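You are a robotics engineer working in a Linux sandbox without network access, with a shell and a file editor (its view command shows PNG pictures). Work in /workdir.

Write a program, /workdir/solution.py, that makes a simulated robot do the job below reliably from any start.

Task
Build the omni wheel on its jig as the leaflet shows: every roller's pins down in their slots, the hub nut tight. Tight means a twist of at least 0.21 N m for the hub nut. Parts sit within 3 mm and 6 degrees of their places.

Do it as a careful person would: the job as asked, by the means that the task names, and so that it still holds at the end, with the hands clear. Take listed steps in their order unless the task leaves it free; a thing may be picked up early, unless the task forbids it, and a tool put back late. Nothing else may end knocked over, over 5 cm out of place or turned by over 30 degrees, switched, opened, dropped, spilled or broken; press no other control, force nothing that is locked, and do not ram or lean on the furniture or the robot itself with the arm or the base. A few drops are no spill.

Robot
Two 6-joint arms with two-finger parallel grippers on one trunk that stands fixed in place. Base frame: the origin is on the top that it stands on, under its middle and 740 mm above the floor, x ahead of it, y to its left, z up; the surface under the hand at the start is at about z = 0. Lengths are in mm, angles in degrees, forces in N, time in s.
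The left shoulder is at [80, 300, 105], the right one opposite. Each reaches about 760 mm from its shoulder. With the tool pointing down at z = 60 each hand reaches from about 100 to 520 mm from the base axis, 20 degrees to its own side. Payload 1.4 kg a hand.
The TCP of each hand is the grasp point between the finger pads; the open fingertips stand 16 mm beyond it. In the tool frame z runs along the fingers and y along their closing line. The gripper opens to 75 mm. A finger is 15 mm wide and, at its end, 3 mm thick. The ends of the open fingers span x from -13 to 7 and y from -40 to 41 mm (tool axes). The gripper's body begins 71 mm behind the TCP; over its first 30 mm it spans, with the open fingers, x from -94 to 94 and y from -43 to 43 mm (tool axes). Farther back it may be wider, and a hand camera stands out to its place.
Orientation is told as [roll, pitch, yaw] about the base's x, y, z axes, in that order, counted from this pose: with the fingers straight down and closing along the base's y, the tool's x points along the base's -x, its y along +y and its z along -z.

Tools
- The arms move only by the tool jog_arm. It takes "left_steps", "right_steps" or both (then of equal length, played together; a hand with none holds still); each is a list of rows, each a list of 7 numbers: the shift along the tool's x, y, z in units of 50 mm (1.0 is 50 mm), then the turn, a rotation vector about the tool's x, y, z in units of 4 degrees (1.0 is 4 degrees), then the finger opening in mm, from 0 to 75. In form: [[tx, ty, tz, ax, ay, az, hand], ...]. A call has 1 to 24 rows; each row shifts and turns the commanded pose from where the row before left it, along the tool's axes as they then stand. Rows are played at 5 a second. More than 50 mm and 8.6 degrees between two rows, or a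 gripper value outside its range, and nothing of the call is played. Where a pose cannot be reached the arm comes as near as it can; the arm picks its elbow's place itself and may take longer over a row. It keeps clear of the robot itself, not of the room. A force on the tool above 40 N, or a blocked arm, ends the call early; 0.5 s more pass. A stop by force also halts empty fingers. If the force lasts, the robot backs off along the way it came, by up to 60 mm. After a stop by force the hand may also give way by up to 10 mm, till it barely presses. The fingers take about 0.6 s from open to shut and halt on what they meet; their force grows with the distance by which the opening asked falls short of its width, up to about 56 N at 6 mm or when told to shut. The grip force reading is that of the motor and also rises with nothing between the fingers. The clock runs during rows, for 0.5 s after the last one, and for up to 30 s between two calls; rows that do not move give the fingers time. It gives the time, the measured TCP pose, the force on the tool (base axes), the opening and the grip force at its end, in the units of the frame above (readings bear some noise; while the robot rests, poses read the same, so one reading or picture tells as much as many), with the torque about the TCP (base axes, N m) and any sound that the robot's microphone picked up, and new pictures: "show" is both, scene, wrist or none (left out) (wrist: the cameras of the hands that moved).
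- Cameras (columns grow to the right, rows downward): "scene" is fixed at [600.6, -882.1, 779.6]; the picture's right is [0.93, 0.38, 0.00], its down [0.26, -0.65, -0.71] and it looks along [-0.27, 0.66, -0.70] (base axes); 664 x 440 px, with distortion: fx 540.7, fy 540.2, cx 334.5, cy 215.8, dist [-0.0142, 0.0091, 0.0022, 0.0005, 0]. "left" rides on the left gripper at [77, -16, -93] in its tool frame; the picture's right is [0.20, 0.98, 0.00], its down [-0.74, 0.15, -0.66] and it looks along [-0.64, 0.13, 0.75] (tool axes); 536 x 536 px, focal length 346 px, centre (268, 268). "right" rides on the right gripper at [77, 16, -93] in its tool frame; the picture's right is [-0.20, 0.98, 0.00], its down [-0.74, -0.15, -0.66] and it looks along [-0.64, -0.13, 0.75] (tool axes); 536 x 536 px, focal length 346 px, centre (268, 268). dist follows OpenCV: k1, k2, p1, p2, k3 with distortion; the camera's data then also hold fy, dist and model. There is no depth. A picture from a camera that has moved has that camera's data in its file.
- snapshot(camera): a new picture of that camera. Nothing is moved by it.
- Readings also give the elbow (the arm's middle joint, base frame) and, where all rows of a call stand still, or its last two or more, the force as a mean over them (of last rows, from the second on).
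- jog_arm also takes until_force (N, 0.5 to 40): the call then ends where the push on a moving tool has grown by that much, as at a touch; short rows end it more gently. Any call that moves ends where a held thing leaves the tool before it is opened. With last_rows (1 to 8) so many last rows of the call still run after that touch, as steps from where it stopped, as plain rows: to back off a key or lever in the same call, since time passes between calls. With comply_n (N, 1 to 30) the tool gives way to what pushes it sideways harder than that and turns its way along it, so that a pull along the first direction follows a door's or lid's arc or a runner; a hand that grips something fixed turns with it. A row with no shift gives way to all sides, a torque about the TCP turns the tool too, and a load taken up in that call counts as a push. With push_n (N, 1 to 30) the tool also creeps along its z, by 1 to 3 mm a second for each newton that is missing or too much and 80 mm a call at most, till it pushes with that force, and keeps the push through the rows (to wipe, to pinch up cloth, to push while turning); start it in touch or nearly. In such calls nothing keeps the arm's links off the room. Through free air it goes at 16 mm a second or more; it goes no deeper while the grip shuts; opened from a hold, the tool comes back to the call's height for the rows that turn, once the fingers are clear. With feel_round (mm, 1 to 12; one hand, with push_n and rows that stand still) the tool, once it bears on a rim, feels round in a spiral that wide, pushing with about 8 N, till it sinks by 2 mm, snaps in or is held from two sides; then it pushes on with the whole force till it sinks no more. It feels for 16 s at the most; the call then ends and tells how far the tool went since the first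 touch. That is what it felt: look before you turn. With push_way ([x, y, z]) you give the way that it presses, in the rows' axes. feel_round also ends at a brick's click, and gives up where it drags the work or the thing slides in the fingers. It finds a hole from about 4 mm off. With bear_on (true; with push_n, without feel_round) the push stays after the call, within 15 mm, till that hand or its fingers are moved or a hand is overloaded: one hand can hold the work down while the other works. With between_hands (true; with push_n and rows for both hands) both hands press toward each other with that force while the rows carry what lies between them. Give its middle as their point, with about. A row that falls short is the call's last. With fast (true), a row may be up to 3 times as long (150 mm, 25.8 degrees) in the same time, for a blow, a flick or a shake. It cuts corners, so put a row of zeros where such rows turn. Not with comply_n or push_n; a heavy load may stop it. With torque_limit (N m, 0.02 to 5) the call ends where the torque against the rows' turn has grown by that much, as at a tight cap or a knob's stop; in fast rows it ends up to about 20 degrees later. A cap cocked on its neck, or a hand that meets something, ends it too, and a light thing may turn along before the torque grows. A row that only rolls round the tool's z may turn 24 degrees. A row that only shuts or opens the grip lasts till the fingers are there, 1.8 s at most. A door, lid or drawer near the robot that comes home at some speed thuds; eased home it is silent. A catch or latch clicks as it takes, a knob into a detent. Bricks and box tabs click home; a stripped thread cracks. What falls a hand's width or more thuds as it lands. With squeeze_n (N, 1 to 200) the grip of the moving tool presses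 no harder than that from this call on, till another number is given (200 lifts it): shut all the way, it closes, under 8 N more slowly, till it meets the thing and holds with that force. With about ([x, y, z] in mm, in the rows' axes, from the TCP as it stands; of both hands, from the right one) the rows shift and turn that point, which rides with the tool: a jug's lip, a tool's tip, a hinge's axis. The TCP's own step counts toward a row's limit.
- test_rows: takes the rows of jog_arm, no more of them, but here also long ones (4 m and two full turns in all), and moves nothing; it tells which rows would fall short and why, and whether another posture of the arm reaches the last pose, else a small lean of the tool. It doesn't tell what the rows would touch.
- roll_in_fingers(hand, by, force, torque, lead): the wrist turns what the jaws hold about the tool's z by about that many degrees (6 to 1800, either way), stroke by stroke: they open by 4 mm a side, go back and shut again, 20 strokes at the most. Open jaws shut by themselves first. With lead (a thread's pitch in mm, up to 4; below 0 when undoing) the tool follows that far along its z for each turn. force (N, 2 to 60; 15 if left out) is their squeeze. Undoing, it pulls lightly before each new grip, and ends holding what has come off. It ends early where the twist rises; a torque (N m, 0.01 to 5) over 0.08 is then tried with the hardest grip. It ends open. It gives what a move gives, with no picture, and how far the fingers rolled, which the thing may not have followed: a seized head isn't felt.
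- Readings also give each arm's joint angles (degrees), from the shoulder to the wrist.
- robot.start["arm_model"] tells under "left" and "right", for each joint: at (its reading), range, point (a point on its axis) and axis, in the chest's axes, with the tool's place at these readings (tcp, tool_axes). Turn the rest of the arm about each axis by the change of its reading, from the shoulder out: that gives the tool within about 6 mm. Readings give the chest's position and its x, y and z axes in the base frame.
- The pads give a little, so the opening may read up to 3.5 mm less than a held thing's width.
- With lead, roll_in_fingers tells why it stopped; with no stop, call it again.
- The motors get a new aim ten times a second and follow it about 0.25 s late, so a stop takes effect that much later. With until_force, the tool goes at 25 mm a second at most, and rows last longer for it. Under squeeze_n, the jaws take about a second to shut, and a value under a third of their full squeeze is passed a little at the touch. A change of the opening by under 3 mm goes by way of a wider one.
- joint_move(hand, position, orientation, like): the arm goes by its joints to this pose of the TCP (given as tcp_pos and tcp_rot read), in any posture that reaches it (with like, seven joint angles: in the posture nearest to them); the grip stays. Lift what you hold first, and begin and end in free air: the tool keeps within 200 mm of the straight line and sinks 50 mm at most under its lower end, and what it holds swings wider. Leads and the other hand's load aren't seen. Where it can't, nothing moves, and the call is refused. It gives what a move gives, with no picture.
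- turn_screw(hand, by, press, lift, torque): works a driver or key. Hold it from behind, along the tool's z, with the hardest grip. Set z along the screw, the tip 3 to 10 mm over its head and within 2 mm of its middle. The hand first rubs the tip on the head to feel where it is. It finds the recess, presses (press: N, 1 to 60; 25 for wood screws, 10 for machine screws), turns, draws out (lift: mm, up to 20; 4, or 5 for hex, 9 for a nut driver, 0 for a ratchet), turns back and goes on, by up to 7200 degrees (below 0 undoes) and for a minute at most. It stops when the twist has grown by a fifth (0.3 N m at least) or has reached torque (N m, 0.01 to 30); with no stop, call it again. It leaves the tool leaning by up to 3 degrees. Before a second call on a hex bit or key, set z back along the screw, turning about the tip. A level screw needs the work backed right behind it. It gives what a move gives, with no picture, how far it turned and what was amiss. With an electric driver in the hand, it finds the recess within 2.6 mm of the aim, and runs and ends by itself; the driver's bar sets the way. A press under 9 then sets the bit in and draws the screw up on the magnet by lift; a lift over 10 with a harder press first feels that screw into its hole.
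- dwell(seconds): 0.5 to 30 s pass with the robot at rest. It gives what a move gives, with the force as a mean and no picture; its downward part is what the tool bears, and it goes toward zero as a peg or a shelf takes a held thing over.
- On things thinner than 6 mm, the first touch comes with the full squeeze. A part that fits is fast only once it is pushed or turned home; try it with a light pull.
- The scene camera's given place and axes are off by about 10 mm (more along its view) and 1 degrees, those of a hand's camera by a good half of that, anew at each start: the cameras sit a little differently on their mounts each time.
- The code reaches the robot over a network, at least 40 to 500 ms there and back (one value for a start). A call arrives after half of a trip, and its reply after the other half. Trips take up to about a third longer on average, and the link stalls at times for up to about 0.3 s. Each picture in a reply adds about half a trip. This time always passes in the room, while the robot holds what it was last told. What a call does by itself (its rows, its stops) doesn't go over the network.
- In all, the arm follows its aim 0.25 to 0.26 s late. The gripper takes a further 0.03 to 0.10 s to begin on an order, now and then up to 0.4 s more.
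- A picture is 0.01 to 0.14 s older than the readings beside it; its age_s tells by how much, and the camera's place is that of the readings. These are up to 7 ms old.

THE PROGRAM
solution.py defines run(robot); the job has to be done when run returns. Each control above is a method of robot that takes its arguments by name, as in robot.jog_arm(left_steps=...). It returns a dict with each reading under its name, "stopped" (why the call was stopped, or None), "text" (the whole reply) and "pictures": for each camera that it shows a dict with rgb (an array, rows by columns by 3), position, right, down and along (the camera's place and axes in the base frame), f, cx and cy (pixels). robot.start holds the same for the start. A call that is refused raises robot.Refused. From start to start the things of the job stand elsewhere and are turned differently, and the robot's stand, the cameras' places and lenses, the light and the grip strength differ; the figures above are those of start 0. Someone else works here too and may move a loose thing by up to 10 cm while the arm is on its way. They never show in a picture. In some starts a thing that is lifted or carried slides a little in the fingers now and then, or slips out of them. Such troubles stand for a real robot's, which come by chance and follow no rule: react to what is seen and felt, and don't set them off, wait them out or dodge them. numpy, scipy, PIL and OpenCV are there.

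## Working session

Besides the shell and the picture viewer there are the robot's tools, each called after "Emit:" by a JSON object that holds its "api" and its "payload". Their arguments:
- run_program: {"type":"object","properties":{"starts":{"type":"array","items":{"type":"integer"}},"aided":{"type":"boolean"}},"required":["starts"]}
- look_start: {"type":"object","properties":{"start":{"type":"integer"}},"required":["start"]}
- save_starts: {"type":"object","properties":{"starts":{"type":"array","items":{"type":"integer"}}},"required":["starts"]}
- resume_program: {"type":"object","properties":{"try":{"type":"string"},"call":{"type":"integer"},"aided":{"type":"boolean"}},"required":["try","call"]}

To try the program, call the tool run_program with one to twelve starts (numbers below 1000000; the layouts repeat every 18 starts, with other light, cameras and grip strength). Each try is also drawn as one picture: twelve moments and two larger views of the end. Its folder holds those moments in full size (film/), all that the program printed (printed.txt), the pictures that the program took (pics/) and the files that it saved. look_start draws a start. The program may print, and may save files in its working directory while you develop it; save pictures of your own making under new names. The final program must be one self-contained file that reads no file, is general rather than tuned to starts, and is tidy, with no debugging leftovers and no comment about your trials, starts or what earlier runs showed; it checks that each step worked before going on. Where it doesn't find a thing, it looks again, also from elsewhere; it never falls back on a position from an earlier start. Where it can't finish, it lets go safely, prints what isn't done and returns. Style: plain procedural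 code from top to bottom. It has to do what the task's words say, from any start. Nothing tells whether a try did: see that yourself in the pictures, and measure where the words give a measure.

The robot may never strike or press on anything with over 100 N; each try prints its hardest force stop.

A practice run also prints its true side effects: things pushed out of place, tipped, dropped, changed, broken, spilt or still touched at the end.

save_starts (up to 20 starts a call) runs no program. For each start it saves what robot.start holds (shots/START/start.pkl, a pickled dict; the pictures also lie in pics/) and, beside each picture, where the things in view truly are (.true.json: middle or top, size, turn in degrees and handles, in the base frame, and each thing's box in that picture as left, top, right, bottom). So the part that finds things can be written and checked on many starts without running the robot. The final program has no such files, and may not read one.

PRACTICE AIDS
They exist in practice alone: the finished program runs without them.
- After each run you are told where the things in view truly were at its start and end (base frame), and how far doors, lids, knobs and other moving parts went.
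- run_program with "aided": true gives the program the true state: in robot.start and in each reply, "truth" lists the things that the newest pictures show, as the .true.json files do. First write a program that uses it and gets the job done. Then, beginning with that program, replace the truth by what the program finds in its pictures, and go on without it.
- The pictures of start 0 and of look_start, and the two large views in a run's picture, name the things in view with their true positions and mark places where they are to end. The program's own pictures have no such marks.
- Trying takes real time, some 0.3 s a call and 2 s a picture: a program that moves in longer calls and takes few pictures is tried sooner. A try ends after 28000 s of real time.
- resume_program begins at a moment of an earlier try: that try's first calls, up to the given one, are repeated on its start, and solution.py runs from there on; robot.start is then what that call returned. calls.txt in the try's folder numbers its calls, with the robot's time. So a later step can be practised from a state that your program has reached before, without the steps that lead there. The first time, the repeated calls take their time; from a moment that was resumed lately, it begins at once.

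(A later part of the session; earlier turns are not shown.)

Emit:
{"api": "run_program", "payload": {"starts": [124,125,126,127,128,129,130,131,132,133,134,135]}}

```text
start 124: the program ran to its end; ended at 972 s after 542 calls; force stops 0; side effects: none; picture: runs/044_start124/film.png
truly, at the start (base frame, mm): middle spoke plate middle [341.0, -1.0, 16.0], turned -60.0 degrees; cover plate middle [565.0, -299.0, 10.0], turned -46.0 degrees; roller middle [116.0, -162.0, 16.0], turned -12.0 degrees; roller middle [161.0, -171.0, 16.0], turned -12.0 degrees; roller middle [206.0, -180.0, 16.0], turned -12.0 degrees; roller middle [251.0, -190.0, 16.0], turned -12.0 degrees; roller middle [296.0, -199.0, 16.0], turned -12.0 degrees; roller middle [353.0, -298.0, 16.0], turned -61.0 degrees; roller middle [375.0, -338.0, 16.0], turned -61.0 degrees; roller middle [397.0, -378.0, 16.0], turned -61.0 degrees; roller middle [420.0, -418.0, 16.0], turned -61.0 degrees; roller middle [442.0, -458.0, 16.0], turned -61.0 degrees; hub nut middle [777.0, -272.0, 8.0], turned -158.0 degrees; roller holder middle [397.0, -378.0, 9.0], turned -61.0 degrees; wheel hub middle [416.0, -147.0, 72.0], turned -45.0 degrees; roller holder middle [206.0, -180.0, 9.0], turned -12.0 degrees
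truly, at the end (base frame, mm): middle spoke plate middle [417.0, -149.0, 70.0], turned -50.0 degrees; cover plate middle [418.0, -150.0, 88.0], turned -50.0 degrees; roller middle [443.0, -107.0, 75.0], turned 58.0 degrees; roller middle [465.0, -161.0, 75.0], turned 166.0 degrees; roller middle [392.0, -191.0, 51.0], turned -121.0 degrees; roller middle [413.0, -100.0, 51.0], turned -85.0 degrees; roller middle [386.0, -111.0, 75.0], turned -50.0 degrees; roller middle [449.0, -186.0, 51.0], turned -49.0 degrees; roller middle [462.0, -130.0, 51.0], turned -157.0 degrees; roller middle [370.0, -137.0, 51.0], turned -13.0 degrees; roller middle [421.0, -198.0, 75.0], turned -86.0 degrees; roller middle [373.0, -167.0, 75.0], turned -158.0 degrees; hub nut middle [417.0, -148.0, 105.0], turned -178.0 degrees; roller holder middle [206.0, -180.0, 9.0], turned -12.0 degrees; wheel hub middle [416.0, -147.0, 72.0], turned -49.0 degrees; roller holder middle [397.0, -377.0, 9.0], turned -61.0 degrees
The wheel is built; the nut took a twist of 0.46 N m.

start 125: the program ran to its end; ended at 1173 s after 496 calls; force stops 0; side effects: none; picture: runs/044_start125/film.png
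truly, at the start (base frame, mm): middle spoke plate middle [528.0, 313.0, 16.0], turned 59.0 degrees; cover plate middle [259.0, -18.0, 10.0], turned 148.0 degrees; roller middle [493.0, 457.0, 16.0], turned -165.0 degrees; roller middle [448.0, 445.0, 16.0], turned -165.0 degrees; roller middle [404.0, 433.0, 16.0], turned -165.0 degrees; roller middle [359.0, 421.0, 16.0], turned -165.0 degrees; roller middle [315.0, 409.0, 16.0], turned -165.0 degrees; roller middle [230.0, 205.0, 16.0], turned -153.0 degrees; roller middle [189.0, 184.0, 16.0], turned -153.0 degrees; roller middle [148.0, 163.0, 16.0], turned -153.0 degrees; roller middle [107.0, 142.0, 16.0], turned -153.0 degrees; roller middle [66.0, 121.0, 16.0], turned -153.0 degrees; hub nut middle [179.0, -171.0, 8.0], turned -97.0 degrees; wheel hub middle [383.0, 185.0, 72.0], turned -135.0 degrees; roller holder middle [404.0, 433.0, 9.0], turned -165.0 degrees; roller holder middle [148.0, 163.0, 9.0], turned -153.0 degrees
truly, at the end (base frame, mm): middle spoke plate middle [382.0, 184.0, 70.0], turned 79.0 degrees; cover plate middle [381.0, 184.0, 88.0], turned 151.0 degrees; roller middle [430.0, 189.0, 51.0], turned 6.0 degrees; roller middle [418.0, 217.0, 75.0], turned 43.0 degrees; roller middle [425.0, 160.0, 75.0], turned 151.0 degrees; roller middle [339.0, 208.0, 51.0], turned 151.0 degrees; roller middle [402.0, 140.0, 51.0], turned 115.0 degrees; roller middle [373.0, 136.0, 75.0], turned -101.0 degrees; roller middle [334.0, 178.0, 75.0], turned -173.0 degrees; roller middle [361.0, 228.0, 75.0], turned -65.0 degrees; roller middle [346.0, 151.0, 51.0], turned -137.0 degrees; hub nut middle [382.0, 184.0, 105.0], turned -88.0 degrees; leaflet middle [557.0, -73.0, 133.0], turned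 -138.0 degrees; roller holder middle [403.0, 433.0, 9.0], turned -165.0 degrees; roller holder middle [149.0, 164.0, 9.0], turned -153.0 degrees
The wheel is built; the nut took a twist of 0.51 N m.

start 126: the program ran to its end; ended at 1004 s after 533 calls; force stops 0; side effects: none; picture: runs/044_start126/film.png
truly, at the start (base frame, mm): middle spoke plate middle [311.0, -1.0, 16.0], turned 127.0 degrees; cover plate middle [575.0, -194.0, 10.0], turned -48.0 degrees; roller middle [183.0, -127.0, 16.0], turned -47.0 degrees; roller middle [215.0, -161.0, 16.0], turned -47.0 degrees; roller middle [246.0, -195.0, 16.0], turned -47.0 degrees; roller middle [277.0, -229.0, 16.0], turned -47.0 degrees; roller middle [308.0, -262.0, 16.0], turned -47.0 degrees; roller middle [463.0, -328.0, 16.0], turned -32.0 degrees; roller middle [502.0, -352.0, 16.0], turned -32.0 degrees; roller middle [541.0, -376.0, 16.0], turned -32.0 degrees; roller middle [580.0, -400.0, 16.0], turned -32.0 degrees; roller middle [619.0, -425.0, 16.0], turned -32.0 degrees; hub nut middle [614.0, -293.0, 8.0], turned 165.0 degrees; wheel hub middle [416.0, -147.0, 72.0], turned -45.0 degrees; roller holder middle [541.0, -376.0, 9.0], turned -32.0 degrees; roller holder middle [246.0, -195.0, 9.0], turned -47.0 degrees
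truly, at the end (base frame, mm): middle spoke plate middle [417.0, -148.0, 70.0], turned 95.0 degrees; cover plate middle [418.0, -149.0, 88.0], turned -49.0 degrees; roller middle [413.0, -100.0, 51.0], turned -85.0 degrees; roller middle [449.0, -186.0, 51.0], turned -49.0 degrees; roller middle [421.0, -197.0, 75.0], turned -85.0 degrees; roller middle [370.0, -137.0, 51.0], turned -13.0 degrees; roller middle [392.0, -190.0, 51.0], turned -121.0 degrees; roller middle [372.0, -167.0, 75.0], turned -157.0 degrees; roller middle [386.0, -111.0, 75.0], turned -49.0 degrees; roller middle [465.0, -160.0, 75.0], turned -13.0 degrees; roller middle [442.0, -106.0, 75.0], turned 59.0 degrees; hub nut middle [417.0, -148.0, 105.0], turned 150.0 degrees; leaflet middle [582.0, 113.0, 133.0], turned -42.0 degrees; roller holder middle [247.0, -196.0, 9.0], turned -47.0 degrees
The wheel is built; the nut took a twist of 0.51 N m.

start 127: the program ran to its end; ended at 1063 s after 550 calls; force stops 0; side effects: none; picture: runs/044_start127/film.png
truly, at the start (base frame, mm): middle spoke plate middle [366.0, 158.0, 16.0], turned 132.0 degrees; cover plate middle [449.0, -333.0, 10.0], turned -2.0 degrees; roller middle [160.0, 67.0, 16.0], turned -93.0 degrees; roller middle [158.0, 21.0, 16.0], turned -93.0 degrees; roller middle [156.0, -25.0, 16.0], turned -93.0 degrees; roller middle [154.0, -71.0, 16.0], turned -93.0 degrees; roller middle [152.0, -117.0, 16.0], turned -93.0 degrees; roller middle [287.0, -324.0, 16.0], turned -86.0 degrees; roller middle [290.0, -370.0, 16.0], turned -86.0 degrees; roller middle [293.0, -416.0, 16.0], turned -86.0 degrees; roller middle [296.0, -462.0, 16.0], turned -86.0 degrees; roller middle [298.0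, -507.0, 16.0], turned -86.0 degrees; hub nut middle [414.0, -501.0, 8.0], turned -162.0 degrees; wheel hub middle [340.0, -199.0, 72.0], turned -90.0 degrees; roller holder middle [293.0, -416.0, 9.0], turned -86.0 degrees; leaflet middle [621.0, -227.0, 133.0], turned -90.0 degrees
truly, at the end (base frame, mm): middle spoke plate middle [340.0, -200.0, 70.0], turned 124.0 degrees; cover plate middle [342.0, -200.0, 88.0], turned -20.0 degrees; roller middle [388.0, -186.0, 75.0], turned 16.0 degrees; roller middle [368.0, -241.0, 75.0], turned -57.0 degrees; roller middle [310.0, -238.0, 75.0], turned 52.0 degrees; roller middle [295.0, -183.0, 75.0], turned -20.0 degrees; roller middle [343.0, -151.0, 75.0], turned -92.0 degrees; roller middle [293.0, -213.0, 51.0], turned 16.0 degrees; roller middle [339.0, -249.0, 51.0], turned -92.0 degrees; hub nut middle [340.0, -200.0, 105.0], turned -77.0 degrees; roller holder middle [294.0, -416.0, 9.0], turned -87.0 degrees
The wheel is built; the nut took a twist of 0.49 N m.

start 128: the program ran to its end; ended at 1005 s after 546 calls; force stops 0; side effects: none; picture: runs/044_start128/film.png
truly, at the start (base frame, mm): middle spoke plate middle [606.0, 301.0, 16.0], turned -8.0 degrees; cover plate middle [315.0, 1.0, 10.0], turned -1.0 degrees; roller middle [555.0, 461.0, 16.0], turned -156.0 degrees; roller middle [513.0, 442.0, 16.0], turned -156.0 degrees; roller middle [471.0, 423.0, 16.0], turned -156.0 degrees; roller middle [429.0, 404.0, 16.0], turned -156.0 degrees; roller middle [387.0, 385.0, 16.0], turned -156.0 degrees; roller middle [266.0, 144.0, 16.0], turned -165.0 degrees; roller middle [221.0, 133.0, 16.0], turned -165.0 degrees; roller middle [177.0, 121.0, 16.0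], turned -165.0 degrees; roller middle [132.0, 109.0, 16.0], turned -165.0 degrees; roller middle [88.0, 97.0, 16.0], turned -165.0 degrees; hub nut middle [345.0, -170.0, 8.0], turned 57.0 degrees; wheel hub middle [383.0, 185.0, 72.0], turned -135.0 degrees; roller holder middle [471.0, 423.0, 9.0], turned -156.0 degrees; roller holder middle [177.0, 121.0, 9.0], turned -165.0 degrees
truly, at the end (base frame, mm): middle spoke plate middle [382.0, 184.0, 70.0], turned 6.0 degrees; cover plate middle [383.0, 183.0, 88.0], turned -66.0 degrees; roller middle [372.0, 136.0, 75.0], turned 78.0 degrees; roller middle [430.0, 189.0, 51.0], turned 5.0 degrees; roller middle [340.0, 209.0, 51.0], turned -30.0 degrees; roller middle [392.0, 232.0, 51.0], turned -103.0 degrees; roller middle [401.0, 139.0, 51.0], turned -66.0 degrees; roller middle [346.0, 151.0, 51.0], turned -138.0 degrees; roller middle [334.0, 179.0, 75.0], turned -174.0 degrees; roller middle [363.0, 229.0, 75.0], turned -66.0 degrees; roller middle [418.0, 216.0, 75.0], turned -139.0 degrees; roller middle [424.0, 159.0, 75.0], turned -30.0 degrees; hub nut middle [382.0, 184.0, 105.0], turned 64.0 degrees; leaflet middle [582.0, -36.0, 133.0], turned -133.0 degrees; roller holder middle [178.0, 121.0, 9.0], turned -165.0 degrees
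The wheel is built; the nut took a twist of 0.46 N m.

start 129: the program ran to its end; ended at 988 s after 515 calls; force stops 0; side effects: none; picture: runs/044_start129/film.png
truly, at the start (base frame, mm): middle spoke plate middle [674.0, 277.0, 16.0], turned -129.0 degrees; cover plate middle [299.0, -38.0, 10.0], turned 24.0 degrees; roller middle [421.0, 325.0, 16.0], turned -145.0 degrees; roller middle [384.0, 298.0, 16.0], turned -145.0 degrees; roller middle [346.0, 272.0, 16.0], turned -145.0 degrees; roller middle [309.0, 245.0, 16.0], turned -145.0 degrees; roller middle [271.0, 219.0, 16.0], turned -145.0 degrees; roller middle [227.0, 163.0, 16.0], turned -133.0 degrees; roller middle [196.0, 129.0, 16.0], turned -133.0 degrees; roller middle [165.0, 96.0, 16.0], turned -133.0 degrees; roller middle [133.0, 62.0, 16.0], turned -133.0 degrees; roller middle [102.0, 28.0, 16.0], turned -133.0 degrees; hub nut middle [77.0, -89.0, 8.0], turned -26.0 degrees; roller holder middle [346.0, 272.0, 9.0], turned -145.0 degrees; wheel hub middle [383.0, 114.0, 72.0], turned -135.0 degrees; roller holder middle [165.0, 96.0, 9.0], turned -133.0 degrees
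truly, at the end (base frame, mm): middle spoke plate middle [382.0, 113.0, 70.0], turned -138.0 degrees; cover plate middle [382.0, 114.0, 88.0], turned 78.0 degrees; roller middle [340.0, 138.0, 51.0], turned 150.0 degrees; roller middle [362.0, 157.0, 75.0], turned -66.0 degrees; roller middle [402.0, 68.0, 51.0], turned -66.0 degrees; roller middle [333.0, 107.0, 75.0], turned -174.0 degrees; roller middle [431.0, 118.0, 51.0], turned -174.0 degrees; roller middle [372.0, 65.0, 75.0], turned -102.0 degrees; roller middle [418.0, 146.0, 75.0], turned -138.0 degrees; roller middle [345.0, 80.0, 51.0], turned -138.0 degrees; roller middle [392.0, 161.0, 51.0], turned -102.0 degrees; roller middle [424.0, 89.0, 75.0], turned -30.0 degrees; hub nut middle [382.0, 113.0, 105.0], turned 1.0 degrees; roller holder middle [165.0, 97.0, 9.0], turned -133.0 degrees; wheel hub middle [383.0, 114.0, 72.0], turned -138.0 degrees; roller holder middle [347.0, 272.0, 9.0], turned -145.0 degrees
The wheel is built; the nut took a twist of 0.46 N m.

start 130: the program ran to its end; ended at 1083 s after 554 calls; force stops 0; side effects: none; picture: runs/044_start130/film.png
truly, at the start (base frame, mm): middle spoke plate middle [533.0, 236.0, 16.0], turned -132.0 degrees; cover plate middle [385.0, -28.0, 10.0], turned 135.0 degrees; roller middle [465.0, 409.0, 16.0], turned -121.0 degrees; roller middle [441.0, 369.0, 16.0], turned -121.0 degrees; roller middle [418.0, 330.0, 16.0], turned -121.0 degrees; roller middle [394.0, 290.0, 16.0], turned -121.0 degrees; roller middle [371.0, 251.0, 16.0], turned -121.0 degrees; roller middle [288.0, 53.0, 16.0], turned -130.0 degrees; roller middle [258.0, 18.0, 16.0], turned -130.0 degrees; roller middle [228.0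, -17.0, 16.0], turned -130.0 degrees; roller middle [199.0, -52.0, 16.0], turned -130.0 degrees; roller middle [169.0, -88.0, 16.0], turned -130.0 degrees; hub nut middle [162.0, -191.0, 8.0], turned -25.0 degrees; roller holder middle [418.0, 330.0, 9.0], turned -121.0 degrees; wheel hub middle [383.0, 114.0, 72.0], turned -135.0 degrees; leaflet middle [541.0, -153.0, 133.0], turned -131.0 degrees
truly, at the end (base frame, mm): middle spoke plate middle [381.0, 113.0, 70.0], turned 150.0 degrees; cover plate middle [380.0, 114.0, 88.0], turned 150.0 degrees; roller middle [392.0, 161.0, 51.0], turned -101.0 degrees; roller middle [333.0, 108.0, 75.0], turned -174.0 degrees; roller middle [362.0, 158.0, 75.0], turned -66.0 degrees; roller middle [424.0, 89.0, 75.0], turned -30.0 degrees; roller middle [418.0, 146.0, 75.0], turned -138.0 degrees; roller middle [345.0, 80.0, 51.0], turned 43.0 degrees; roller middle [430.0, 118.0, 51.0], turned -173.0 degrees; roller middle [371.0, 65.0, 75.0], turned -102.0 degrees; roller middle [402.0, 69.0, 51.0], turned -65.0 degrees; roller middle [339.0, 138.0, 51.0], turned 150.0 degrees; hub nut middle [382.0, 113.0, 105.0], turned -26.0 degrees; roller holder middle [417.0, 329.0, 9.0], turned -121.0 degrees; wheel hub middle [383.0, 114.0, 72.0], turned -137.0 degrees
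The wheel is built; the nut took a twist of 0.56 N m.

start 131: the program ran to its end; ended at 1190 s after 643 calls; force stops 0; side effects: none; picture: runs/044_start131/film.png
truly, at the start (base frame, mm): middle spoke plate middle [729.0, 2.0, 16.0], turned 104.0 degrees; cover plate middle [202.0, -130.0, 10.0], turned 166.0 degrees; roller middle [606.0, 126.0, 16.0], turned 174.0 degrees; roller middle [560.0, 131.0, 16.0], turned 174.0 degrees; roller middle [514.0, 136.0, 16.0], turned 174.0 degrees; roller middle [469.0, 141.0, 16.0], turned 174.0 degrees; roller middle [423.0, 147.0, 16.0], turned 174.0 degrees; roller middle [297.0, 15.0, 16.0], turned -173.0 degrees; roller middle [252.0, 9.0, 16.0], turned -173.0 degrees; roller middle [206.0, 3.0, 16.0], turned -173.0 degrees; roller middle [160.0, -2.0, 16.0], turned -173.0 degrees; roller middle [115.0, -8.0, 16.0], turned -173.0 degrees; hub nut middle [65.0, 81.0, 8.0], turned 48.0 degrees; leaflet middle [355.0, -348.0, 133.0], turned -173.0 degrees; wheel hub middle [401.0, -40.0, 72.0], turned 180.0 degrees; roller holder middle [514.0, 136.0, 9.0], turned 174.0 degrees
truly, at the end (base frame, mm): middle spoke plate middle [400.0, -40.0, 70.0], turned 105.0 degrees; cover plate middle [399.0, -40.0, 88.0], turned 177.0 degrees; roller middle [413.0, -88.0, 75.0], turned -74.0 degrees; roller middle [361.0, -10.0, 75.0], turned 141.0 degrees; roller middle [417.0, 5.0, 75.0], turned -111.0 degrees; roller middle [387.0, 7.0, 51.0], turned -75.0 degrees; roller middle [351.0, -37.0, 51.0], turned 177.0 degrees; roller middle [359.0, -67.0, 75.0], turned -147.0 degrees; roller middle [448.0, -43.0, 75.0], turned 177.0 degrees; roller middle [383.0, -86.0, 51.0], turned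 69.0 degrees; hub nut middle [400.0, -40.0, 105.0], turned -89.0 degrees; leaflet middle [355.0, -348.0, 133.0], turned -173.0 degrees; wheel hub middle [401.0, -40.0, 72.0], turned 177.0 degrees; roller holder middle [208.0, 3.0, 9.0], turned -173.0 degrees; roller holder middle [511.0, 137.0, 9.0], turned 173.0 degrees
The wheel is built; the nut took a twist of 0.51 N m.

start 132: the program ran to its end; ended at 889 s after 501 calls; force stops 0; side effects: none; picture: runs/044_start132/film.png
truly, at the start (base frame, mm): middle spoke plate middle [291.0, 9.0, 16.0], turned -48.0 degrees; cover plate middle [553.0, -262.0, 10.0], turned 21.0 degrees; roller middle [101.0, -12.0, 16.0], turned -38.0 degrees; roller middle [137.0, -40.0, 16.0], turned -38.0 degrees; roller middle [173.0, -68.0, 16.0], turned -38.0 degrees; roller middle [210.0, -96.0, 16.0], turned -38.0 degrees; roller middle [246.0, -124.0, 16.0], turned -38.0 degrees; roller middle [301.0, -306.0, 16.0], turned -36.0 degrees; roller middle [339.0, -332.0, 16.0], turned -36.0 degrees; roller middle [376.0, -359.0, 16.0], turned -36.0 degrees; roller middle [413.0, -386.0, 16.0], turned -36.0 degrees; roller middle [451.0, -413.0, 16.0], turned -36.0 degrees; hub nut middle [458.0, -501.0, 8.0], turned 125.0 degrees; wheel hub middle [381.0, -183.0, 72.0], turned -45.0 degrees; roller holder middle [376.0, -359.0, 9.0], turned -36.0 degrees; roller holder middle [173.0, -68.0, 9.0], turned -38.0 degrees
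truly, at the end (base frame, mm): middle spoke plate middle [382.0, -184.0, 70.0], turned -121.0 degrees; cover plate middle [383.0, -184.0, 88.0], turned 22.0 degrees; roller middle [427.0, -165.0, 51.0], turned -157.0 degrees; roller middle [351.0, -146.0, 75.0], turned -49.0 degrees; roller middle [337.0, -203.0, 75.0], turned 23.0 degrees; roller middle [408.0, -142.0, 75.0], turned -121.0 degrees; roller middle [386.0, -233.0, 75.0], turned -85.0 degrees; roller middle [357.0, -226.0, 51.0], turned -121.0 degrees; roller middle [378.0, -135.0, 51.0], turned -85.0 degrees; roller middle [429.0, -196.0, 75.0], turned 167.0 degrees; hub nut middle [382.0, -184.0, 105.0], turned 135.0 degrees; roller holder middle [376.0, -359.0, 9.0], turned -36.0 degrees; leaflet middle [579.0, 47.0, 133.0], turned -45.0 degrees; roller holder middle [175.0, -68.0, 9.0], turned -38.0 degrees; wheel hub middle [381.0, -183.0, 72.0], turned -49.0 degrees
The wheel is built; the nut took a twist of 0.48 N m.

start 133: the program ran to its end; ended at 1055 s after 543 calls; force stops 0; side effects: none; picture: runs/044_start133/film.png
truly, at the start (base frame, mm): middle spoke plate middle [549.0, 195.0, 16.0], turned -116.0 degrees; cover plate middle [280.0, -105.0, 10.0], turned -159.0 degrees; roller middle [421.0, 345.0, 16.0], turned -138.0 degrees; roller middle [387.0, 314.0, 16.0], turned -138.0 degrees; roller middle [353.0, 283.0, 16.0], turned -138.0 degrees; roller middle [319.0, 252.0, 16.0], turned -138.0 degrees; roller middle [285.0, 221.0, 16.0], turned -138.0 degrees; roller middle [242.0, 52.0, 16.0], turned -146.0 degrees; roller middle [204.0, 26.0, 16.0], turned -146.0 degrees; roller middle [166.0, 0.0, 16.0], turned -146.0 degrees; roller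 middle [128.0, -26.0, 16.0], turned -146.0 degrees; roller middle [90.0, -52.0, 16.0], turned -146.0 degrees; hub nut middle [6.0, -103.0, 8.0], turned 21.0 degrees; roller holder middle [353.0, 283.0, 9.0], turned -138.0 degrees; wheel hub middle [383.0, 114.0, 72.0], turned -135.0 degrees; leaflet middle [526.0, -152.0, 133.0], turned -134.0 degrees
truly, at the end (base frame, mm): middle spoke plate middle [382.0, 113.0, 70.0], turned -140.0 degrees; cover plate middle [381.0, 112.0, 88.0], turned -140.0 degrees; roller middle [393.0, 161.0, 51.0], turned -103.0 degrees; roller middle [419.0, 144.0, 75.0], turned -140.0 degrees; roller middle [431.0, 117.0, 51.0], turned -175.0 degrees; roller middle [424.0, 87.0, 75.0], turned -32.0 degrees; roller middle [333.0, 109.0, 75.0], turned -176.0 degrees; roller middle [364.0, 158.0, 75.0], turned -68.0 degrees; roller middle [370.0, 65.0, 75.0], turned -104.0 degrees; roller middle [345.0, 81.0, 51.0], turned 41.0 degrees; roller middle [340.0, 138.0, 51.0], turned 149.0 degrees; roller middle [401.0, 68.0, 51.0], turned 113.0 degrees; hub nut middle [382.0, 113.0, 105.0], turned 2.0 degrees; roller holder middle [355.0, 286.0, 9.0], turned -138.0 degrees; leaflet middle [526.0, -152.0, 133.0], turned -134.0 degrees; roller holder middle [166.0, 0.0, 9.0], turned -146.0 degrees
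The wheel is built; the nut took a twist of 0.48 N m.

start 134: the program ran to its end; ended at 1103 s after 532 calls; force stops 0; side effects: none; picture: runs/044_start134/film.png
truly, at the start (base frame, mm): middle spoke plate middle [288.0, -33.0, 16.0], turned 55.0 degrees; cover plate middle [527.0, -196.0, 10.0], turned 144.0 degrees; roller middle [117.0, -51.0, 16.0], turned -75.0 degrees; roller middle [129.0, -96.0, 16.0], turned -75.0 degrees; roller middle [141.0, -140.0, 16.0], turned -75.0 degrees; roller middle [153.0, -185.0, 16.0], turned -75.0 degrees; roller middle [166.0, -229.0, 16.0], turned -75.0 degrees; roller middle [447.0, -304.0, 16.0], turned -40.0 degrees; roller middle [483.0, -333.0, 16.0], turned -40.0 degrees; roller middle [518.0, -362.0, 16.0], turned -40.0 degrees; roller middle [554.0, -392.0, 16.0], turned -40.0 degrees; roller middle [589.0, -421.0, 16.0], turned -40.0 degrees; hub nut middle [344.0, -316.0, 8.0], turned 124.0 degrees; wheel hub middle [381.0, -183.0, 72.0], turned -45.0 degrees; roller holder middle [518.0, -362.0, 9.0], turned -40.0 degrees; roller holder middle [141.0, -140.0, 9.0], turned -75.0 degrees
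truly, at the end (base frame, mm): middle spoke plate middle [382.0, -184.0, 70.0], turned 24.0 degrees; cover plate middle [383.0, -185.0, 88.0], turned -48.0 degrees; roller middle [407.0, -142.0, 75.0], turned -120.0 degrees; roller middle [338.0, -204.0, 75.0], turned 24.0 degrees; roller middle [387.0, -233.0, 75.0], turned -84.0 degrees; roller middle [430.0, -195.0, 75.0], turned 168.0 degrees; roller middle [358.0, -226.0, 51.0], turned -120.0 degrees; roller middle [415.0, -220.0, 51.0], turned -48.0 degrees; roller middle [427.0, -164.0, 51.0], turned 24.0 degrees; roller middle [334.0, -174.0, 51.0], turned -12.0 degrees; roller middle [350.0, -148.0, 75.0], turned 132.0 degrees; hub nut middle [382.0, -184.0, 105.0], turned -101.0 degrees; roller holder middle [142.0, -142.0, 9.0], turned -74.0 degrees; leaflet middle [625.0, -1.0, 133.0], turned -43.0 degrees
The wheel is built; the nut took a twist of 0.46 N m.

start 135: the program ran to its end; ended at 988 s after 499 calls; force stops 0; side effects: none; picture: runs/044_start135/film.png
truly, at the start (base frame, mm): middle spoke plate middle [224.0, -14.0, 16.0], turned 70.0 degrees; cover plate middle [485.0, -267.0, 10.0], turned -45.0 degrees; roller middle [29.0, -96.0, 16.0], turned -36.0 degrees; roller middle [66.0, -123.0, 16.0], turned -36.0 degrees; roller middle [104.0, -151.0, 16.0], turned -36.0 degrees; roller middle [141.0, -178.0, 16.0], turned -36.0 degrees; roller middle [178.0, -205.0, 16.0], turned -36.0 degrees; roller middle [317.0, -327.0, 16.0], turned -35.0 degrees; roller middle [355.0, -353.0, 16.0], turned -35.0 degrees; roller middle [393.0, -379.0, 16.0], turned -35.0 degrees; roller middle [431.0, -405.0, 16.0], turned -35.0 degrees; roller middle [468.0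, -431.0, 16.0], turned -35.0 degrees; hub nut middle [568.0, -393.0, 8.0], turned 131.0 degrees; roller holder middle [393.0, -379.0, 9.0], turned -35.0 degrees; wheel hub middle [345.0, -147.0, 72.0], turned -45.0 degrees; roller holder middle [104.0, -151.0, 9.0], turned -36.0 degrees
truly, at the end (base frame, mm): middle spoke plate middle [346.0, -148.0, 70.0], turned 26.0 degrees; cover plate middle [347.0, -150.0, 88.0], turned -46.0 degrees; roller middle [312.0, -113.0, 75.0], turned 134.0 degrees; roller middle [353.0, -197.0, 75.0], turned -82.0 degrees; roller middle [302.0, -170.0, 75.0], turned 26.0 degrees; roller middle [394.0, -157.0, 75.0], turned 170.0 degrees; roller middle [369.0, -105.0, 75.0], turned 62.0 degrees; roller middle [380.0, -184.0, 51.0], turned -46.0 degrees; roller middle [323.0, -192.0, 51.0], turned -118.0 degrees; roller middle [298.0, -140.0, 51.0], turned -10.0 degrees; roller middle [340.0, -100.0, 51.0], turned -82.0 degrees; roller middle [390.0, -127.0, 51.0], turned 26.0 degrees; hub nut middle [346.0, -149.0, 105.0], turned 131.0 degrees; wheel hub middle [345.0, -148.0, 72.0], turned -46.0 degrees; roller holder middle [106.0, -151.0, 9.0], turned -36.0 degrees; leaflet middle [578.0, 6.0, 133.0], turned -47.0 degrees
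The wheel is built; the nut took a twist of 0.55 N m.
```

```bash
cd /workdir/w; python3 st1.py 044 2>&1 | cut -c1-220 | head -90; grep -h PRESS ../runs/044_*/log.txt | cut -c1-160 | tail -30
```

```text
124 looks [4, 5, 7, 8, 7, 7, 5, 7, 6, 6, 8, 6, 7] p151:pulled p154:left the p154:not held
125 looks [5, 5, 5, 5, 5, 7, 5, 6, 6, 7, 5, 7, 5] p64:left the p64:not held p103slid[ 3.1 -0.5 -3.5] p126:STRAY p141:not where
126 looks [4, 5, 7, 9, 9, 8, 6, 5, 5, 7, 4, 7, 9] p71:STRAY p135:RELAY
127 looks [9, 5, 5, 5, 5, 8, 6, 5, 6, 6, 5, 5, 5] p66:RELAY p148:left the p148:not held
128 looks [4, 5, 6, 8, 6, 9, 9, 5, 4, 9, 6, 8, 5] p67:RELAY p70held[ 4.   1.  -1.8] p150moved8 p163moved11
129 looks [7, 5, 6, 5, 5, 9, 4, 5, 7, 5, 5, 6, 9] p67:RELAY p111slid[ 3.3 -0.5 -3.5]
130 looks [6, 4, 9, 6, 7, 9, 4, 5, 6, 4, 5, 7, 9] p72:not held p131:STRAY
131 looks [5, 5, 5, 9, 7, 9, 7, 6, 17, 14, 9, 10, 9] p76:pulled p78:RELAY p99moved9 p119slid[ 2.1 -0.4 -2.3] p126slid[ 2.4 -0.5 -3.4]
132 looks [7, 7, 5, 4, 5, 8, 4, 5, 6, 4, 5, 7, 8] p138held[ 2.6  0.2 -2.8]
133 looks [9, 5, 4, 4, 9, 8, 8, 4, 5, 4, 9, 7, 4] p47:not where p151moved11
134 looks [7, 7, 4, 5, 4, 8, 5, 5, 6, 6, 5, 5, 8]
135 looks [6, 5, 9, 6, 4, 7, 4, 5, 4, 6, 7, 7, 9]
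```

```bash
cd /workdir/w; f=../runs/044_start124/log.txt; awk '/CHECKPOINT nut/{f=1} f' $f | grep -v "miss\|sink\|line up\|regrip\|turned\|IN PLACE\|nut None" | cut -c1-170 | head -40; echo; grep -n "p6[2-8] " ../runs/044_start125/log.txt | cut -c1-170|head -20; echo;  grep -n "p14[6-9] \|p15[0-1] " ../runs/044_start127/log.txt | cut -c1-170 | head -20; echo; grep -n "p7[0-4] " ../runs/044_start130/log.txt | cut -c1-170 | head -20
```

```text
 568.3 c353 p146 CHECKPOINT nut cpu 61
 568.3 c353 p146 travel right [ -4.0  49.0  56.0  35.0  -4.0 104.0] 2
 573.5 c355 p147 collar 1.10 0 -24.40
 573.5 c355 p147 PLAN nut inf [ 778.5 -267.6    2.5] 0
 573.5 c355 p147 pulls 48 71.32
 573.5 c355 p147 travel right [  4.0  61.0  57.0   2.0  -8.0 -89.0] 2
 583.0 c358 p148 collar 0.62 0.60 -17.40
 583.0 c358 p148 take nut [ -0.6 -11.6 -43.0   0.2   0.0   0.2] at [ 778.1 -268.1    2.5] [0.0 0.0 1.0]
 585.0 c360 p149 collar 0.69 0 -16.80
 585.0 c360 p149 take nut [ -0.6 -15.9 -28.6   0.4   0.2   0.0] at [ 777.7 -268.5    2.1] [0.0 0.0 1.0]
 588.6 c363 p150 hooked [ 0.8 -5.2 -1.7  0.4  0.1 -0.1] [  4.1  75.3  35.2   9.3  -7.2 -89.3] [-3.5 -0.1  0.5]
 593.5 c365 p151 pulled [-136.6  -30.5   -0.0] [ 1.3 -5.4  0.3  0.9  0.2 -0.1] 0.00 [-0.2 -0.8 -0.2]
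 595.5 c366 p151 CHECKPOINT nut cpu 63
 595.5 c366 p151 travel right [   6.0   52.0   33.0   79.0    2.0 -102.0] 1
 599.2 c368 p152 collar 1.15 0 -23.60
 599.2 c368 p152 PLAN nut 7.20 [ 643.6 -299.3    3.2] 0
 599.2 c368 p152 travel right [ 0.0 52.0 46.0 52.0  0.0  0.0] 1
 603.8 c370 p153 collar 0.94 0 -7.40
 603.8 c370 p153 take nut [ -0.4  -1.7 -41.4   0.1   0.9  -0.2] at [ 643.0 -296.6   -0.0] [ 0.0 -0.0  1.0]
 606.0 c372 p154 collar 0.82 0 -18.40
 606.0 c372 p154 take nut [-6.6 -1.5 -7.4  0.0 -0.3 -0.2] at [ 643.2 -296.4    1.1] [ 0.0 -0.0  1.0]
 610.9 c375 p154 take settled [ 0.5 -0.1  0.6  0.4  0.7 -0.0] [ 0.2 60.7 38.6 51.4 -0.2  0.5]
 614.9 c377 p154 STOP stopped in row 6 (right hand): the held thing left the tool; the commanded pose is now the measured one [] 0.00 [-4.2  0.3 -0.1]
 614.9 c377 p154 take: not held 0.00
 614.9 c377 p154 SHUN right [ 0.2 60.7 38.6 51.4 -0.2  0.5]
 618.3 c379 p154 CHECKPOINT nut cpu 64
 618.3 c379 p154 travel right [ -6.0  53.0  31.0  80.0  -2.0 102.0] 1
 622.5 c381 p155 collar 2.03 0 -24.40
 622.5 c381 p155 PLAN nut 8.22 [ 640.0 -299.5   -1.1] 0
 622.5 c381 p155 travel right [ 0.0 43.0 64.0 38.0  0.0  0.0] 1
 627.3 c383 p156 collar 0.75 0 -10.40
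 627.3 c383 p156 take nut [ -4.2   0.3 -45.4   0.0   0.1  -0.1] at [ 639.6 -300.1   -0.3] [ 0.0 -0.0  1.0]
 629.6 c385 p157 collar 0.54 4.80 -16.00
 629.6 c385 p157 take nut [-5.8  0.0 -9.3  0.2 -0.1 -0.1] at [ 639.6 -300.8   -0.1] [ 0.0 -0.0  1.0]
 636.0 c389 p157 take settled [ 0.1  0.4  1.0 -0.3  0.4  0.0] [ 0.1 51.0 58.9 35.5  0.3 -0.1]
 639.5 c392 p158 held 28.60 [ 0.7 -0.1 -1.2 -0.2 -1.3  0.0]
 639.5 c392 p158 travel right [ 23.0   3.0 101.0  42.0  -2.0  -2.0] 3
 663.6 c409 p166 STRAYS nut []
 663.6 c409 p166 CHECKPOINT tighten cpu 66
 663.6 c409 p166 strokes right [   3.3    0.0   20.2   -0.0 -170.0   -0.0] 72.00 144.00

115: 348.6 c150 p62 PLAN middle 2.31 [529.8 311.9   1.7] 0
116: 348.6 c150 p62 travel left [  2.0  49.0  43.0  79.0  -4.0 -21.0] 1
117: 354.5 c152 p63 take middle [ -2.3  -1.7 -47.8   0.3   0.0  -0.5] at [527.7 313.1   1.2] [0.0 0.0 1.0]
118: 358.1 c154 p64 take middle [ -1.6  -1.4 -10.5   0.2  -0.1   0.1] at [527.5 314.0   0.7] [0.0 0.0 1.0]
119: 365.3 c157 p64 take settled [-0.5 -0.7  0.8  0.3  0.7 -0.0] [  2.1  49.1  52.7  69.6  -3.9 -20.9]
120: 370.1 c159 p64 STOP stopped in row 6 (left hand): the held thing left the tool; the commanded pose is now the measured one [] 0.00 [-0.2  0.0 -0.3]
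121: 370.1 c159 p64 take: not held 0.00
122: 370.1 c159 p64 SHUN left [  2.2  49.1  52.9  69.3  -3.9 -20.9]
123: 374.3 c161 p64 CHECKPOINT middle cpu 43
124: 374.3 c161 p64 travel left [   9.0   30.0   68.0   74.0    1.0 -101.0] 1
125: 378.6 c163 p65 PLAN middle 2.47 [529.8 317.6   2.1] 0
126: 378.6 c163 p65 travel left [ 2.0 49.0 42.0 81.0  6.0 38.0] 1
127: 385.6 c165 p66 take middle [ -4.6   1.1 -46.5  -0.4  -0.0  -0.1] at [528.0 318.1   1.6] [ 0.0 -0.0  1.0]
128: 389.2 c167 p67 take middle [-1.4  0.3 -5.5  0.0  0.3 -0.0] at [527.5 318.5   1.1] [ 0.0 -0.0  1.0]
129: 396.3 c170 p67 take settled [ 0.5 -0.0  0.8  0.1  0.7 -0.1] [ 1.1 49.4 52.0 71.5  6.1 38.1]
130: 400.6 c173 p68 held 24.80 [ 0.5 -0.3  0.8 -0.5 -1.2  0.1]
131: 400.6 c173 p68 travel left [-20.0  18.0  74.0  79.0   0.0  -5.0] 3
132: 405.6 c174 p68  line up 65.00 [0.0 0.0 0.0 0.0 0.0 0.0]

274: 618.1 c350 p146 PLAN cover 1.86 [ 448.1 -332.7    2.0] 0
275: 618.1 c350 p146 travel right [-7.0 31.0 76.0 69.0  3.0 31.0] 1
276: 622.5 c352 p147 take cover [ -0.5  -0.6 -47.0   0.0   0.3   0.2] at [ 446.6 -332.0    1.0] [-0.0 -0.0  1.0]
277: 625.1 c354 p148 take cover [-1.0  1.2 -7.5 -0.1 -0.0 -0.1] at [ 447.0 -332.9    1.3] [-0.0 -0.0  1.0]
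278: 628.8 c356 p148 take settled [-0.9 -0.1 -0.7 -0.2  1.2 -0.1] [-7.0 33.6 82.6 60.7  2.9 30.8]
279: 633.0 c358 p148 STOP stopped in row 6 (right hand): the held thing left the tool; the commanded pose is now the measured one [] 3.90 [ 1.2 -1.4  0.5]
280: 633.0 c358 p148 take: not held 3.90
281: 633.0 c358 p148 SHUN right [-7.0 33.6 82.7 60.5  2.9 30.7]
282: 636.5 c360 p148 CHECKPOINT cover cpu 58
283: 636.5 c360 p148 travel right [-14.0  11.0  94.0  67.0  -1.0  99.0] 1
284: 640.0 c362 p149 PLAN cover 1.89 [ 447.2 -333.8    2.4] 0
285: 640.0 c362 p149 travel right [ -3.0  30.0  77.0  69.0  -3.0 -37.0] 1
286: 646.3 c364 p150 take cover [ -1.9  -0.1 -46.2  -0.3   0.2   0.3] at [ 445.3 -334.3    1.0] [-0.0 -0.0  1.0]
287: 648.9 c366 p151 take cover [ 0.3  0.6 -8.1 -0.3  0.2  0.1] at [ 445.0 -334.3    0.7] [-0.0 -0.0  1.0]
288: 654.2 c369 p151 take settled [ 0.5  0.4 -0.2  0.6  0.8  0.2] [ -2.6  32.8  83.9  60.1  -3.6 -36.9]

125: 338.6 c175 p70 PLAN middle 2.31 [535.7 239.0   1.4] 0
126: 338.6 c175 p70 travel left [-8.0 53.0 34.0 83.0  3.0 16.0] 1
127: 343.4 c177 p71 take middle [ -2.9   1.8 -49.1  -0.2  -0.2   0.3] at [534.3 237.4   1.1] [ 0.0 -0.0  1.0]
128: 346.1 c179 p72 take middle [ 2.3  2.6  0.1  0.4  1.0 -0.2] at [533.4 235.3   0.9] [ 0.0 -0.0  1.0]
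129: 353.4 c183 p72 take settled [ 1.0 -0.4  4.0 -1.5  0.5 -0.1] [-7.7 52.9 44.9 72.9  4.3 15.7]
130: 355.7 c184 p72 take: not held 0.10
131: 355.7 c184 p72 SHUN left [-7.6 53.0 44.2 73.2  4.4 15.7]
132: 359.7 c186 p72 CHECKPOINT middle cpu 47
133: 359.7 c186 p72 travel left [-14.0  34.0  61.0  77.0  -1.0 102.0] 1
134: 363.7 c188 p73 PLAN middle 2.68 [530.1 225.2   0.9] 0
135: 363.7 c188 p73 travel left [ -8.0  52.0  37.0  85.0  -8.0 -56.0] 1
136: 371.1 c191 p74 take middle [ -3.8  -1.0 -46.8   0.8  -0.1   0.2] at [529.5 224.1   0.8] [ 0.0 -0.0  1.0]
```

```bash
cd /workdir/w; f=../runs/044_start131/log.txt; awk '/CHECKPOINT middle/{f=1} f' $f | grep -v "miss\|regrip\|turned\|IN PLACE\|nut None" | cut -c1-150 | head -130 | grep -v "park\|travel"; ls ../runs/044_start131 | grep -v "^v\|^cp"; tail -3 ../runs/044_start131/calls.txt | cut -c1-200; cat ../runs/044_start131/printed.txt
```

```text
 310.3 c172 p70 CHECKPOINT middle cpu 45
 315.5 c174 p71 PLAN middle inf [732.2  -1.3   1.3] 0
 315.5 c174 p71 pulls 89 59.16
 331.3 c179 p73 take middle [ -6.0   9.5 -43.5  -0.1   0.2   0.0] at [728.8   5.1   2.9] [ 0.0 -0.0  1.0]
 333.4 c181 p74 take middle [ -4.7  13.1 -30.3  -0.4  -0.1   0.3] at [727.8   7.7   3.5] [ 0.0 -0.0  1.0]
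 337.4 c184 p75 hooked [-0.0  3.9 -0.2 -0.8 -0.0  0.0] [23.7 72.2 32.6 23.4 -0.9 84.4] [1.4 1.3 0.2]
 342.4 c186 p76 pulled [-127.0  -59.0   -0.0] [ 0.8  4.7 -0.1 -0.6 -0.1  0.1] 0.00 [-0.6  0.6  0.8]
 344.6 c187 p76 CHECKPOINT middle cpu 49
 347.9 c189 p77 PLAN middle 44.16 [615.9 -35.6   1.6] 0
 353.0 c191 p78 RELAY 21.25 [184.0 152.0   0.0]
 358.0 c193 p79 take middle [ -6.3  -0.5 -43.5  -0.0  -0.0   0.2] at [614.2 -35.4   1.2] [ 0.0 -0.0  1.0]
 360.6 c195 p80 take middle [-9.0 -0.3 -8.5 -0.1 -0.3 -0.0] at [613.9 -35.3   1.0] [ 0.0 -0.0  1.0]
 362.9 c196 p80 take settled [ 0.8  0.1 -0.5 -0.1 -0.2 -0.0] [25.7 55.2 49.1 35.6  0.8  0.8]
 366.4 c199 p81 held 24.70 [ 0.1  0.5  0.4 -0.1 -0.1 -0.0]
 383.7 c209 p84 CHECKPOINT middle cpu 52
 391.0 c212 p85 PLAN middle 10.73 [182.7 156.8   2.5] 0
 399.4 c215 p86 take middle [ -2.9   1.1 -45.1   0.4  -0.1   0.9] at [185.4 154.2   4.3] [-0.0  0.0  1.0]
 401.9 c217 p87 take middle [-0.5 -2.8 -8.3  0.0 -0.0  0.1] at [182.6 154.6   4.2] [-0.0  0.0  1.0]
 408.6 c221 p87 take settled [-0.5 -0.2  1.5 -0.5  1.4  0.1] [ 74.4  44.4  59.8  64.1  -9.6 -33.4]
 412.6 c224 p88 held 24.30 [-0.2 -0.4 -0.8 -1.6  0.2 -0.2]
 417.1 c225 p88  line up 65.00 [0.0 0.0 0.0 0.0 0.0 0.0]
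 424.1 c229 p90   sink 51.00 1
 427.5 c231 p91   sink 36.00 1
 427.5 c232 p92  line up 11 [0.0 0.0 0.0 0.0 0.0 0.0]
 440.3 c240 p96   sink 0 1
 444.2 c244 p98 STRAYS middle []
 444.2 c244 p98 CHECKPOINT roller10 cpu 58
 444.2 c244 p98 PLAN roller 0.00 [242.2   8.3  19.9] 2
 450.5 c246 p99 take roller [  0.6   6.9 -42.5   0.2  -0.0   1.8] at [251.3   9.5  17.3] [ 0.0 -0.0  1.0]
 452.5 c248 p100 take roller [  0.1  -0.2 -21.2   0.2   0.0  -0.1] at [251.7   9.1  16.1] [ 0.0 -0.0  1.0]
 454.6 c249 p100 take settled [ 0.0  0.1  0.3  0.0 -0.1 -0.0] [ 62.2  30.5  88.3  61.1   0.1 -35.5]
 458.0 c252 p101 held 20.80 [ 0.3  0.1 -0.1  0.0 -0.6  0.1]
 461.5 c253 p101  line up 15.50 [1.0 0.0 0.0 0.0 0.0 0.0]
 477.2 c263 p106   sink 7 1
 480.4 c265 p107   sink 0 1
 484.5 c269 p109 SEATED [-0.4  0.6 -0.5  0.0  0.7 -0.5] 0.92
 484.5 c269 p109 CHECKPOINT roller11 cpu 65
 484.5 c269 p109 PLAN roller 5.41 [559.5 130.8  10.9] 1
 497.3 c274 p111 take roller [ -0.8  -3.8 -46.0   0.7   0.4  -0.2] at [558.7 129.1  11.1] [ 0.0 -0.0  1.0]
 499.6 c276 p112 take roller [  0.3   2.7 -22.1   0.2   0.1   0.0] at [560.4 128.1  12.7] [ 0.0 -0.0  1.0]
 508.1 c281 p112 take settled [-0.4 -0.0 -1.2 -0.2 -0.6  0.1] [-14.7  53.4  51.2  66.9  -1.1 -98.1]
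 511.1 c284 p113 held 20.70 [ 1.1  0.2  1.3 -0.0 -0.5 -0.5]
 514.6 c285 p113  line up 15.50 [1.0 0.0 0.0 0.0 0.0 0.0]
 525.2 c293 p117   sink 7 1
 528.2 c295 p118   sink 0 1
 531.9 c299 p120 SEATED [-0.2 -0.2 -0.1 -0.0  0.7 -0.3] 0.93
 531.9 c299 p120 CHECKPOINT roller12 cpu 68
 531.9 c299 p120 PLAN roller 6.53 [514.3 133.4  11.4] 0
 540.0 c302 p121 take roller [ -3.0   2.9 -49.7  -0.1   0.2  -0.4] at [512.1 136.5  12.0] [ 0.0 -0.0  1.0]
 542.2 c304 p122 take roller [  3.8   1.6 -20.1   0.0   0.0  -0.2] at [510.3 133.9  12.0] [ 0.0 -0.0  1.0]
 544.2 c305 p122 take settled [ 0.8  0.4  0.0 -0.2 -0.0  0.2] [-20.0  44.9  64.7  62.9  13.8  76.2]
 547.5 c308 p123 held 20.60 [ 0.1  0.1  0.6  0.1  0.9 -0.2]
 551.7 c309 p123  line up 15.50 [1.0 0.0 0.0 0.0 0.0 0.0]
 570.4 c323 p130   sink 7 1
 573.3 c325 p131   sink 7 1.50
 573.3 c326 p132  line up 15.50 [1.7 0.0 0.0 0.0 0.0 0.0]
 591.2 c338 p138   sink 7 1
 594.2 c340 p139   sink 0 1
 598.2 c344 p141 SEATED [-1.5  0.3  0.2 -0.0 -0.2  0.2] 0.94
 598.2 c344 p141 CHECKPOINT roller13 cpu 74
 598.2 c344 p141 PLAN roller 11.70 [209.3   3.5  16.2] 1
 614.0 c350 p143 take roller [  3.4  -5.1 -44.5   0.1  -0.0   0.4] at [204.8   5.6  16.1] [ 0.0 -0.0  1.0]
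 616.2 c352 p144 take roller [  1.0  -0.5 -19.2  -0.2   0.2   0.1] at [205.3   5.7  15.8] [ 0.0 -0.0  1.0]
 621.6 c355 p144 take settled [ 0.8  0.1 -0.3  0.2  0.3 -0.0] [ 62.3  10.6 115.9  36.8 -11.7 -33.2]
 624.8 c358 p145 held 20.60 [-0.8  0.1  1.4 -0.1  0.5  0.2]
 628.7 c359 p145  line up 15.50 [1.0 0.0 0.0 0.0 0.0 0.0]
 640.5 c367 p149   sink 7 1
 643.6 c369 p150   sink 7 1.50
 643.6 c370 p151  line up 15.50 [1.7 0.0 0.0 0.0 0.0 0.0]
 660.3 c380 p156   sink 7 1
 663.6 c382 p157   sink 0 1
 666.8 c384 p158   sink 0 1.50
 670.6 c388 p160 SEATED [1.0 0.4 0.7 0.0 0.3 0.4] 0.86
 670.6 c388 p160 CHECKPOINT roller14 cpu 82
 670.6 c388 p160 PLAN roller 16.58 [603.0 123.3   9.7] 0
 682.5 c393 p162 take roller [  4.9  -2.3 -51.6   0.4   0.1   0.3] at [603.1 124.4  11.6] [0.0 0.0 1.0]
 684.8 c395 p163 take roller [ -1.6   2.4 -19.0  -0.3  -0.1   0.0] at [603.3 124.9  12.4] [0.0 0.0 1.0]
 688.5 c397 p163 take settled [ 0.2 -0.6  0.5 -0.1 -0.2 -0.1] [-12.8  51.0  58.4  50.0   2.8 -96.3]
 691.9 c400 p164 held 20.70 [-1.8  0.2 -1.4 -0.1 -0.7 -1.1]
 704.5 c403 p164  line up 15.50 [1.4 0.0 0.0 0.0 0.0 0.0]
 718.0 c413 p169   sink 7 1
 720.9 c415 p170   sink 7 1.50
 723.8 c417 p171   sink 0 1
 726.7 c419 p172   sink 0 1.50
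 730.4 c423 p174 SEATED [-0.8 -0.6 -0.9 -0.0  0.9  0.2] 0.99
 733.5 c425 p175 SEATED [-0.7  0.5 -1.0  0.0  2.6  1.5] 0.98
 733.5 c425 p175 SEATED [ 1.7 -0.5 -1.8 -0.0 -1.1  0.2] 0.92
 733.5 c425 p175 SEATED [ 1.2 -0.9 -1.1  0.0 -0.1  0.4] 0.99
 733.5 c425 p175 SEATED [-0.1 -0.9 -0.4  0.0  0.3  1.0] 0.74
 733.5 c425 p175 SEATED [-0.7 -0.3 -1.4  0.0  0.7 -0.7] 0.93
 733.5 c425 p175 STRAYS roller []
 733.5 c425 p175 CHECKPOINT cover cpu 85
 741.4 c428 p176 PLAN cover 8.44 [ 201.2 -132.5    3.5] 0
 752.1 c432 p178 take cover [  0.2  -1.7 -47.1  -0.1  -0.3  -0.2] at [ 202.2 -130.2    1.6] [-0.0  0.0  1.0]
 754.5 c434 p179 take cover [-0.9  0.4 -5.9  0.1  0.2  0.1] at [ 201.7 -130.3    1.7] [-0.0 -0.0  1.0]
calls.txt
dbg.pkl
film
film.png
log.txt
pics
printed.txt
solution.py
641 1184.9 s jog_arm
642 1186.9 s jog_arm
643 1189.7 s jog_arm
The wheel is built; the nut took a twist of 0.51 N m.
```

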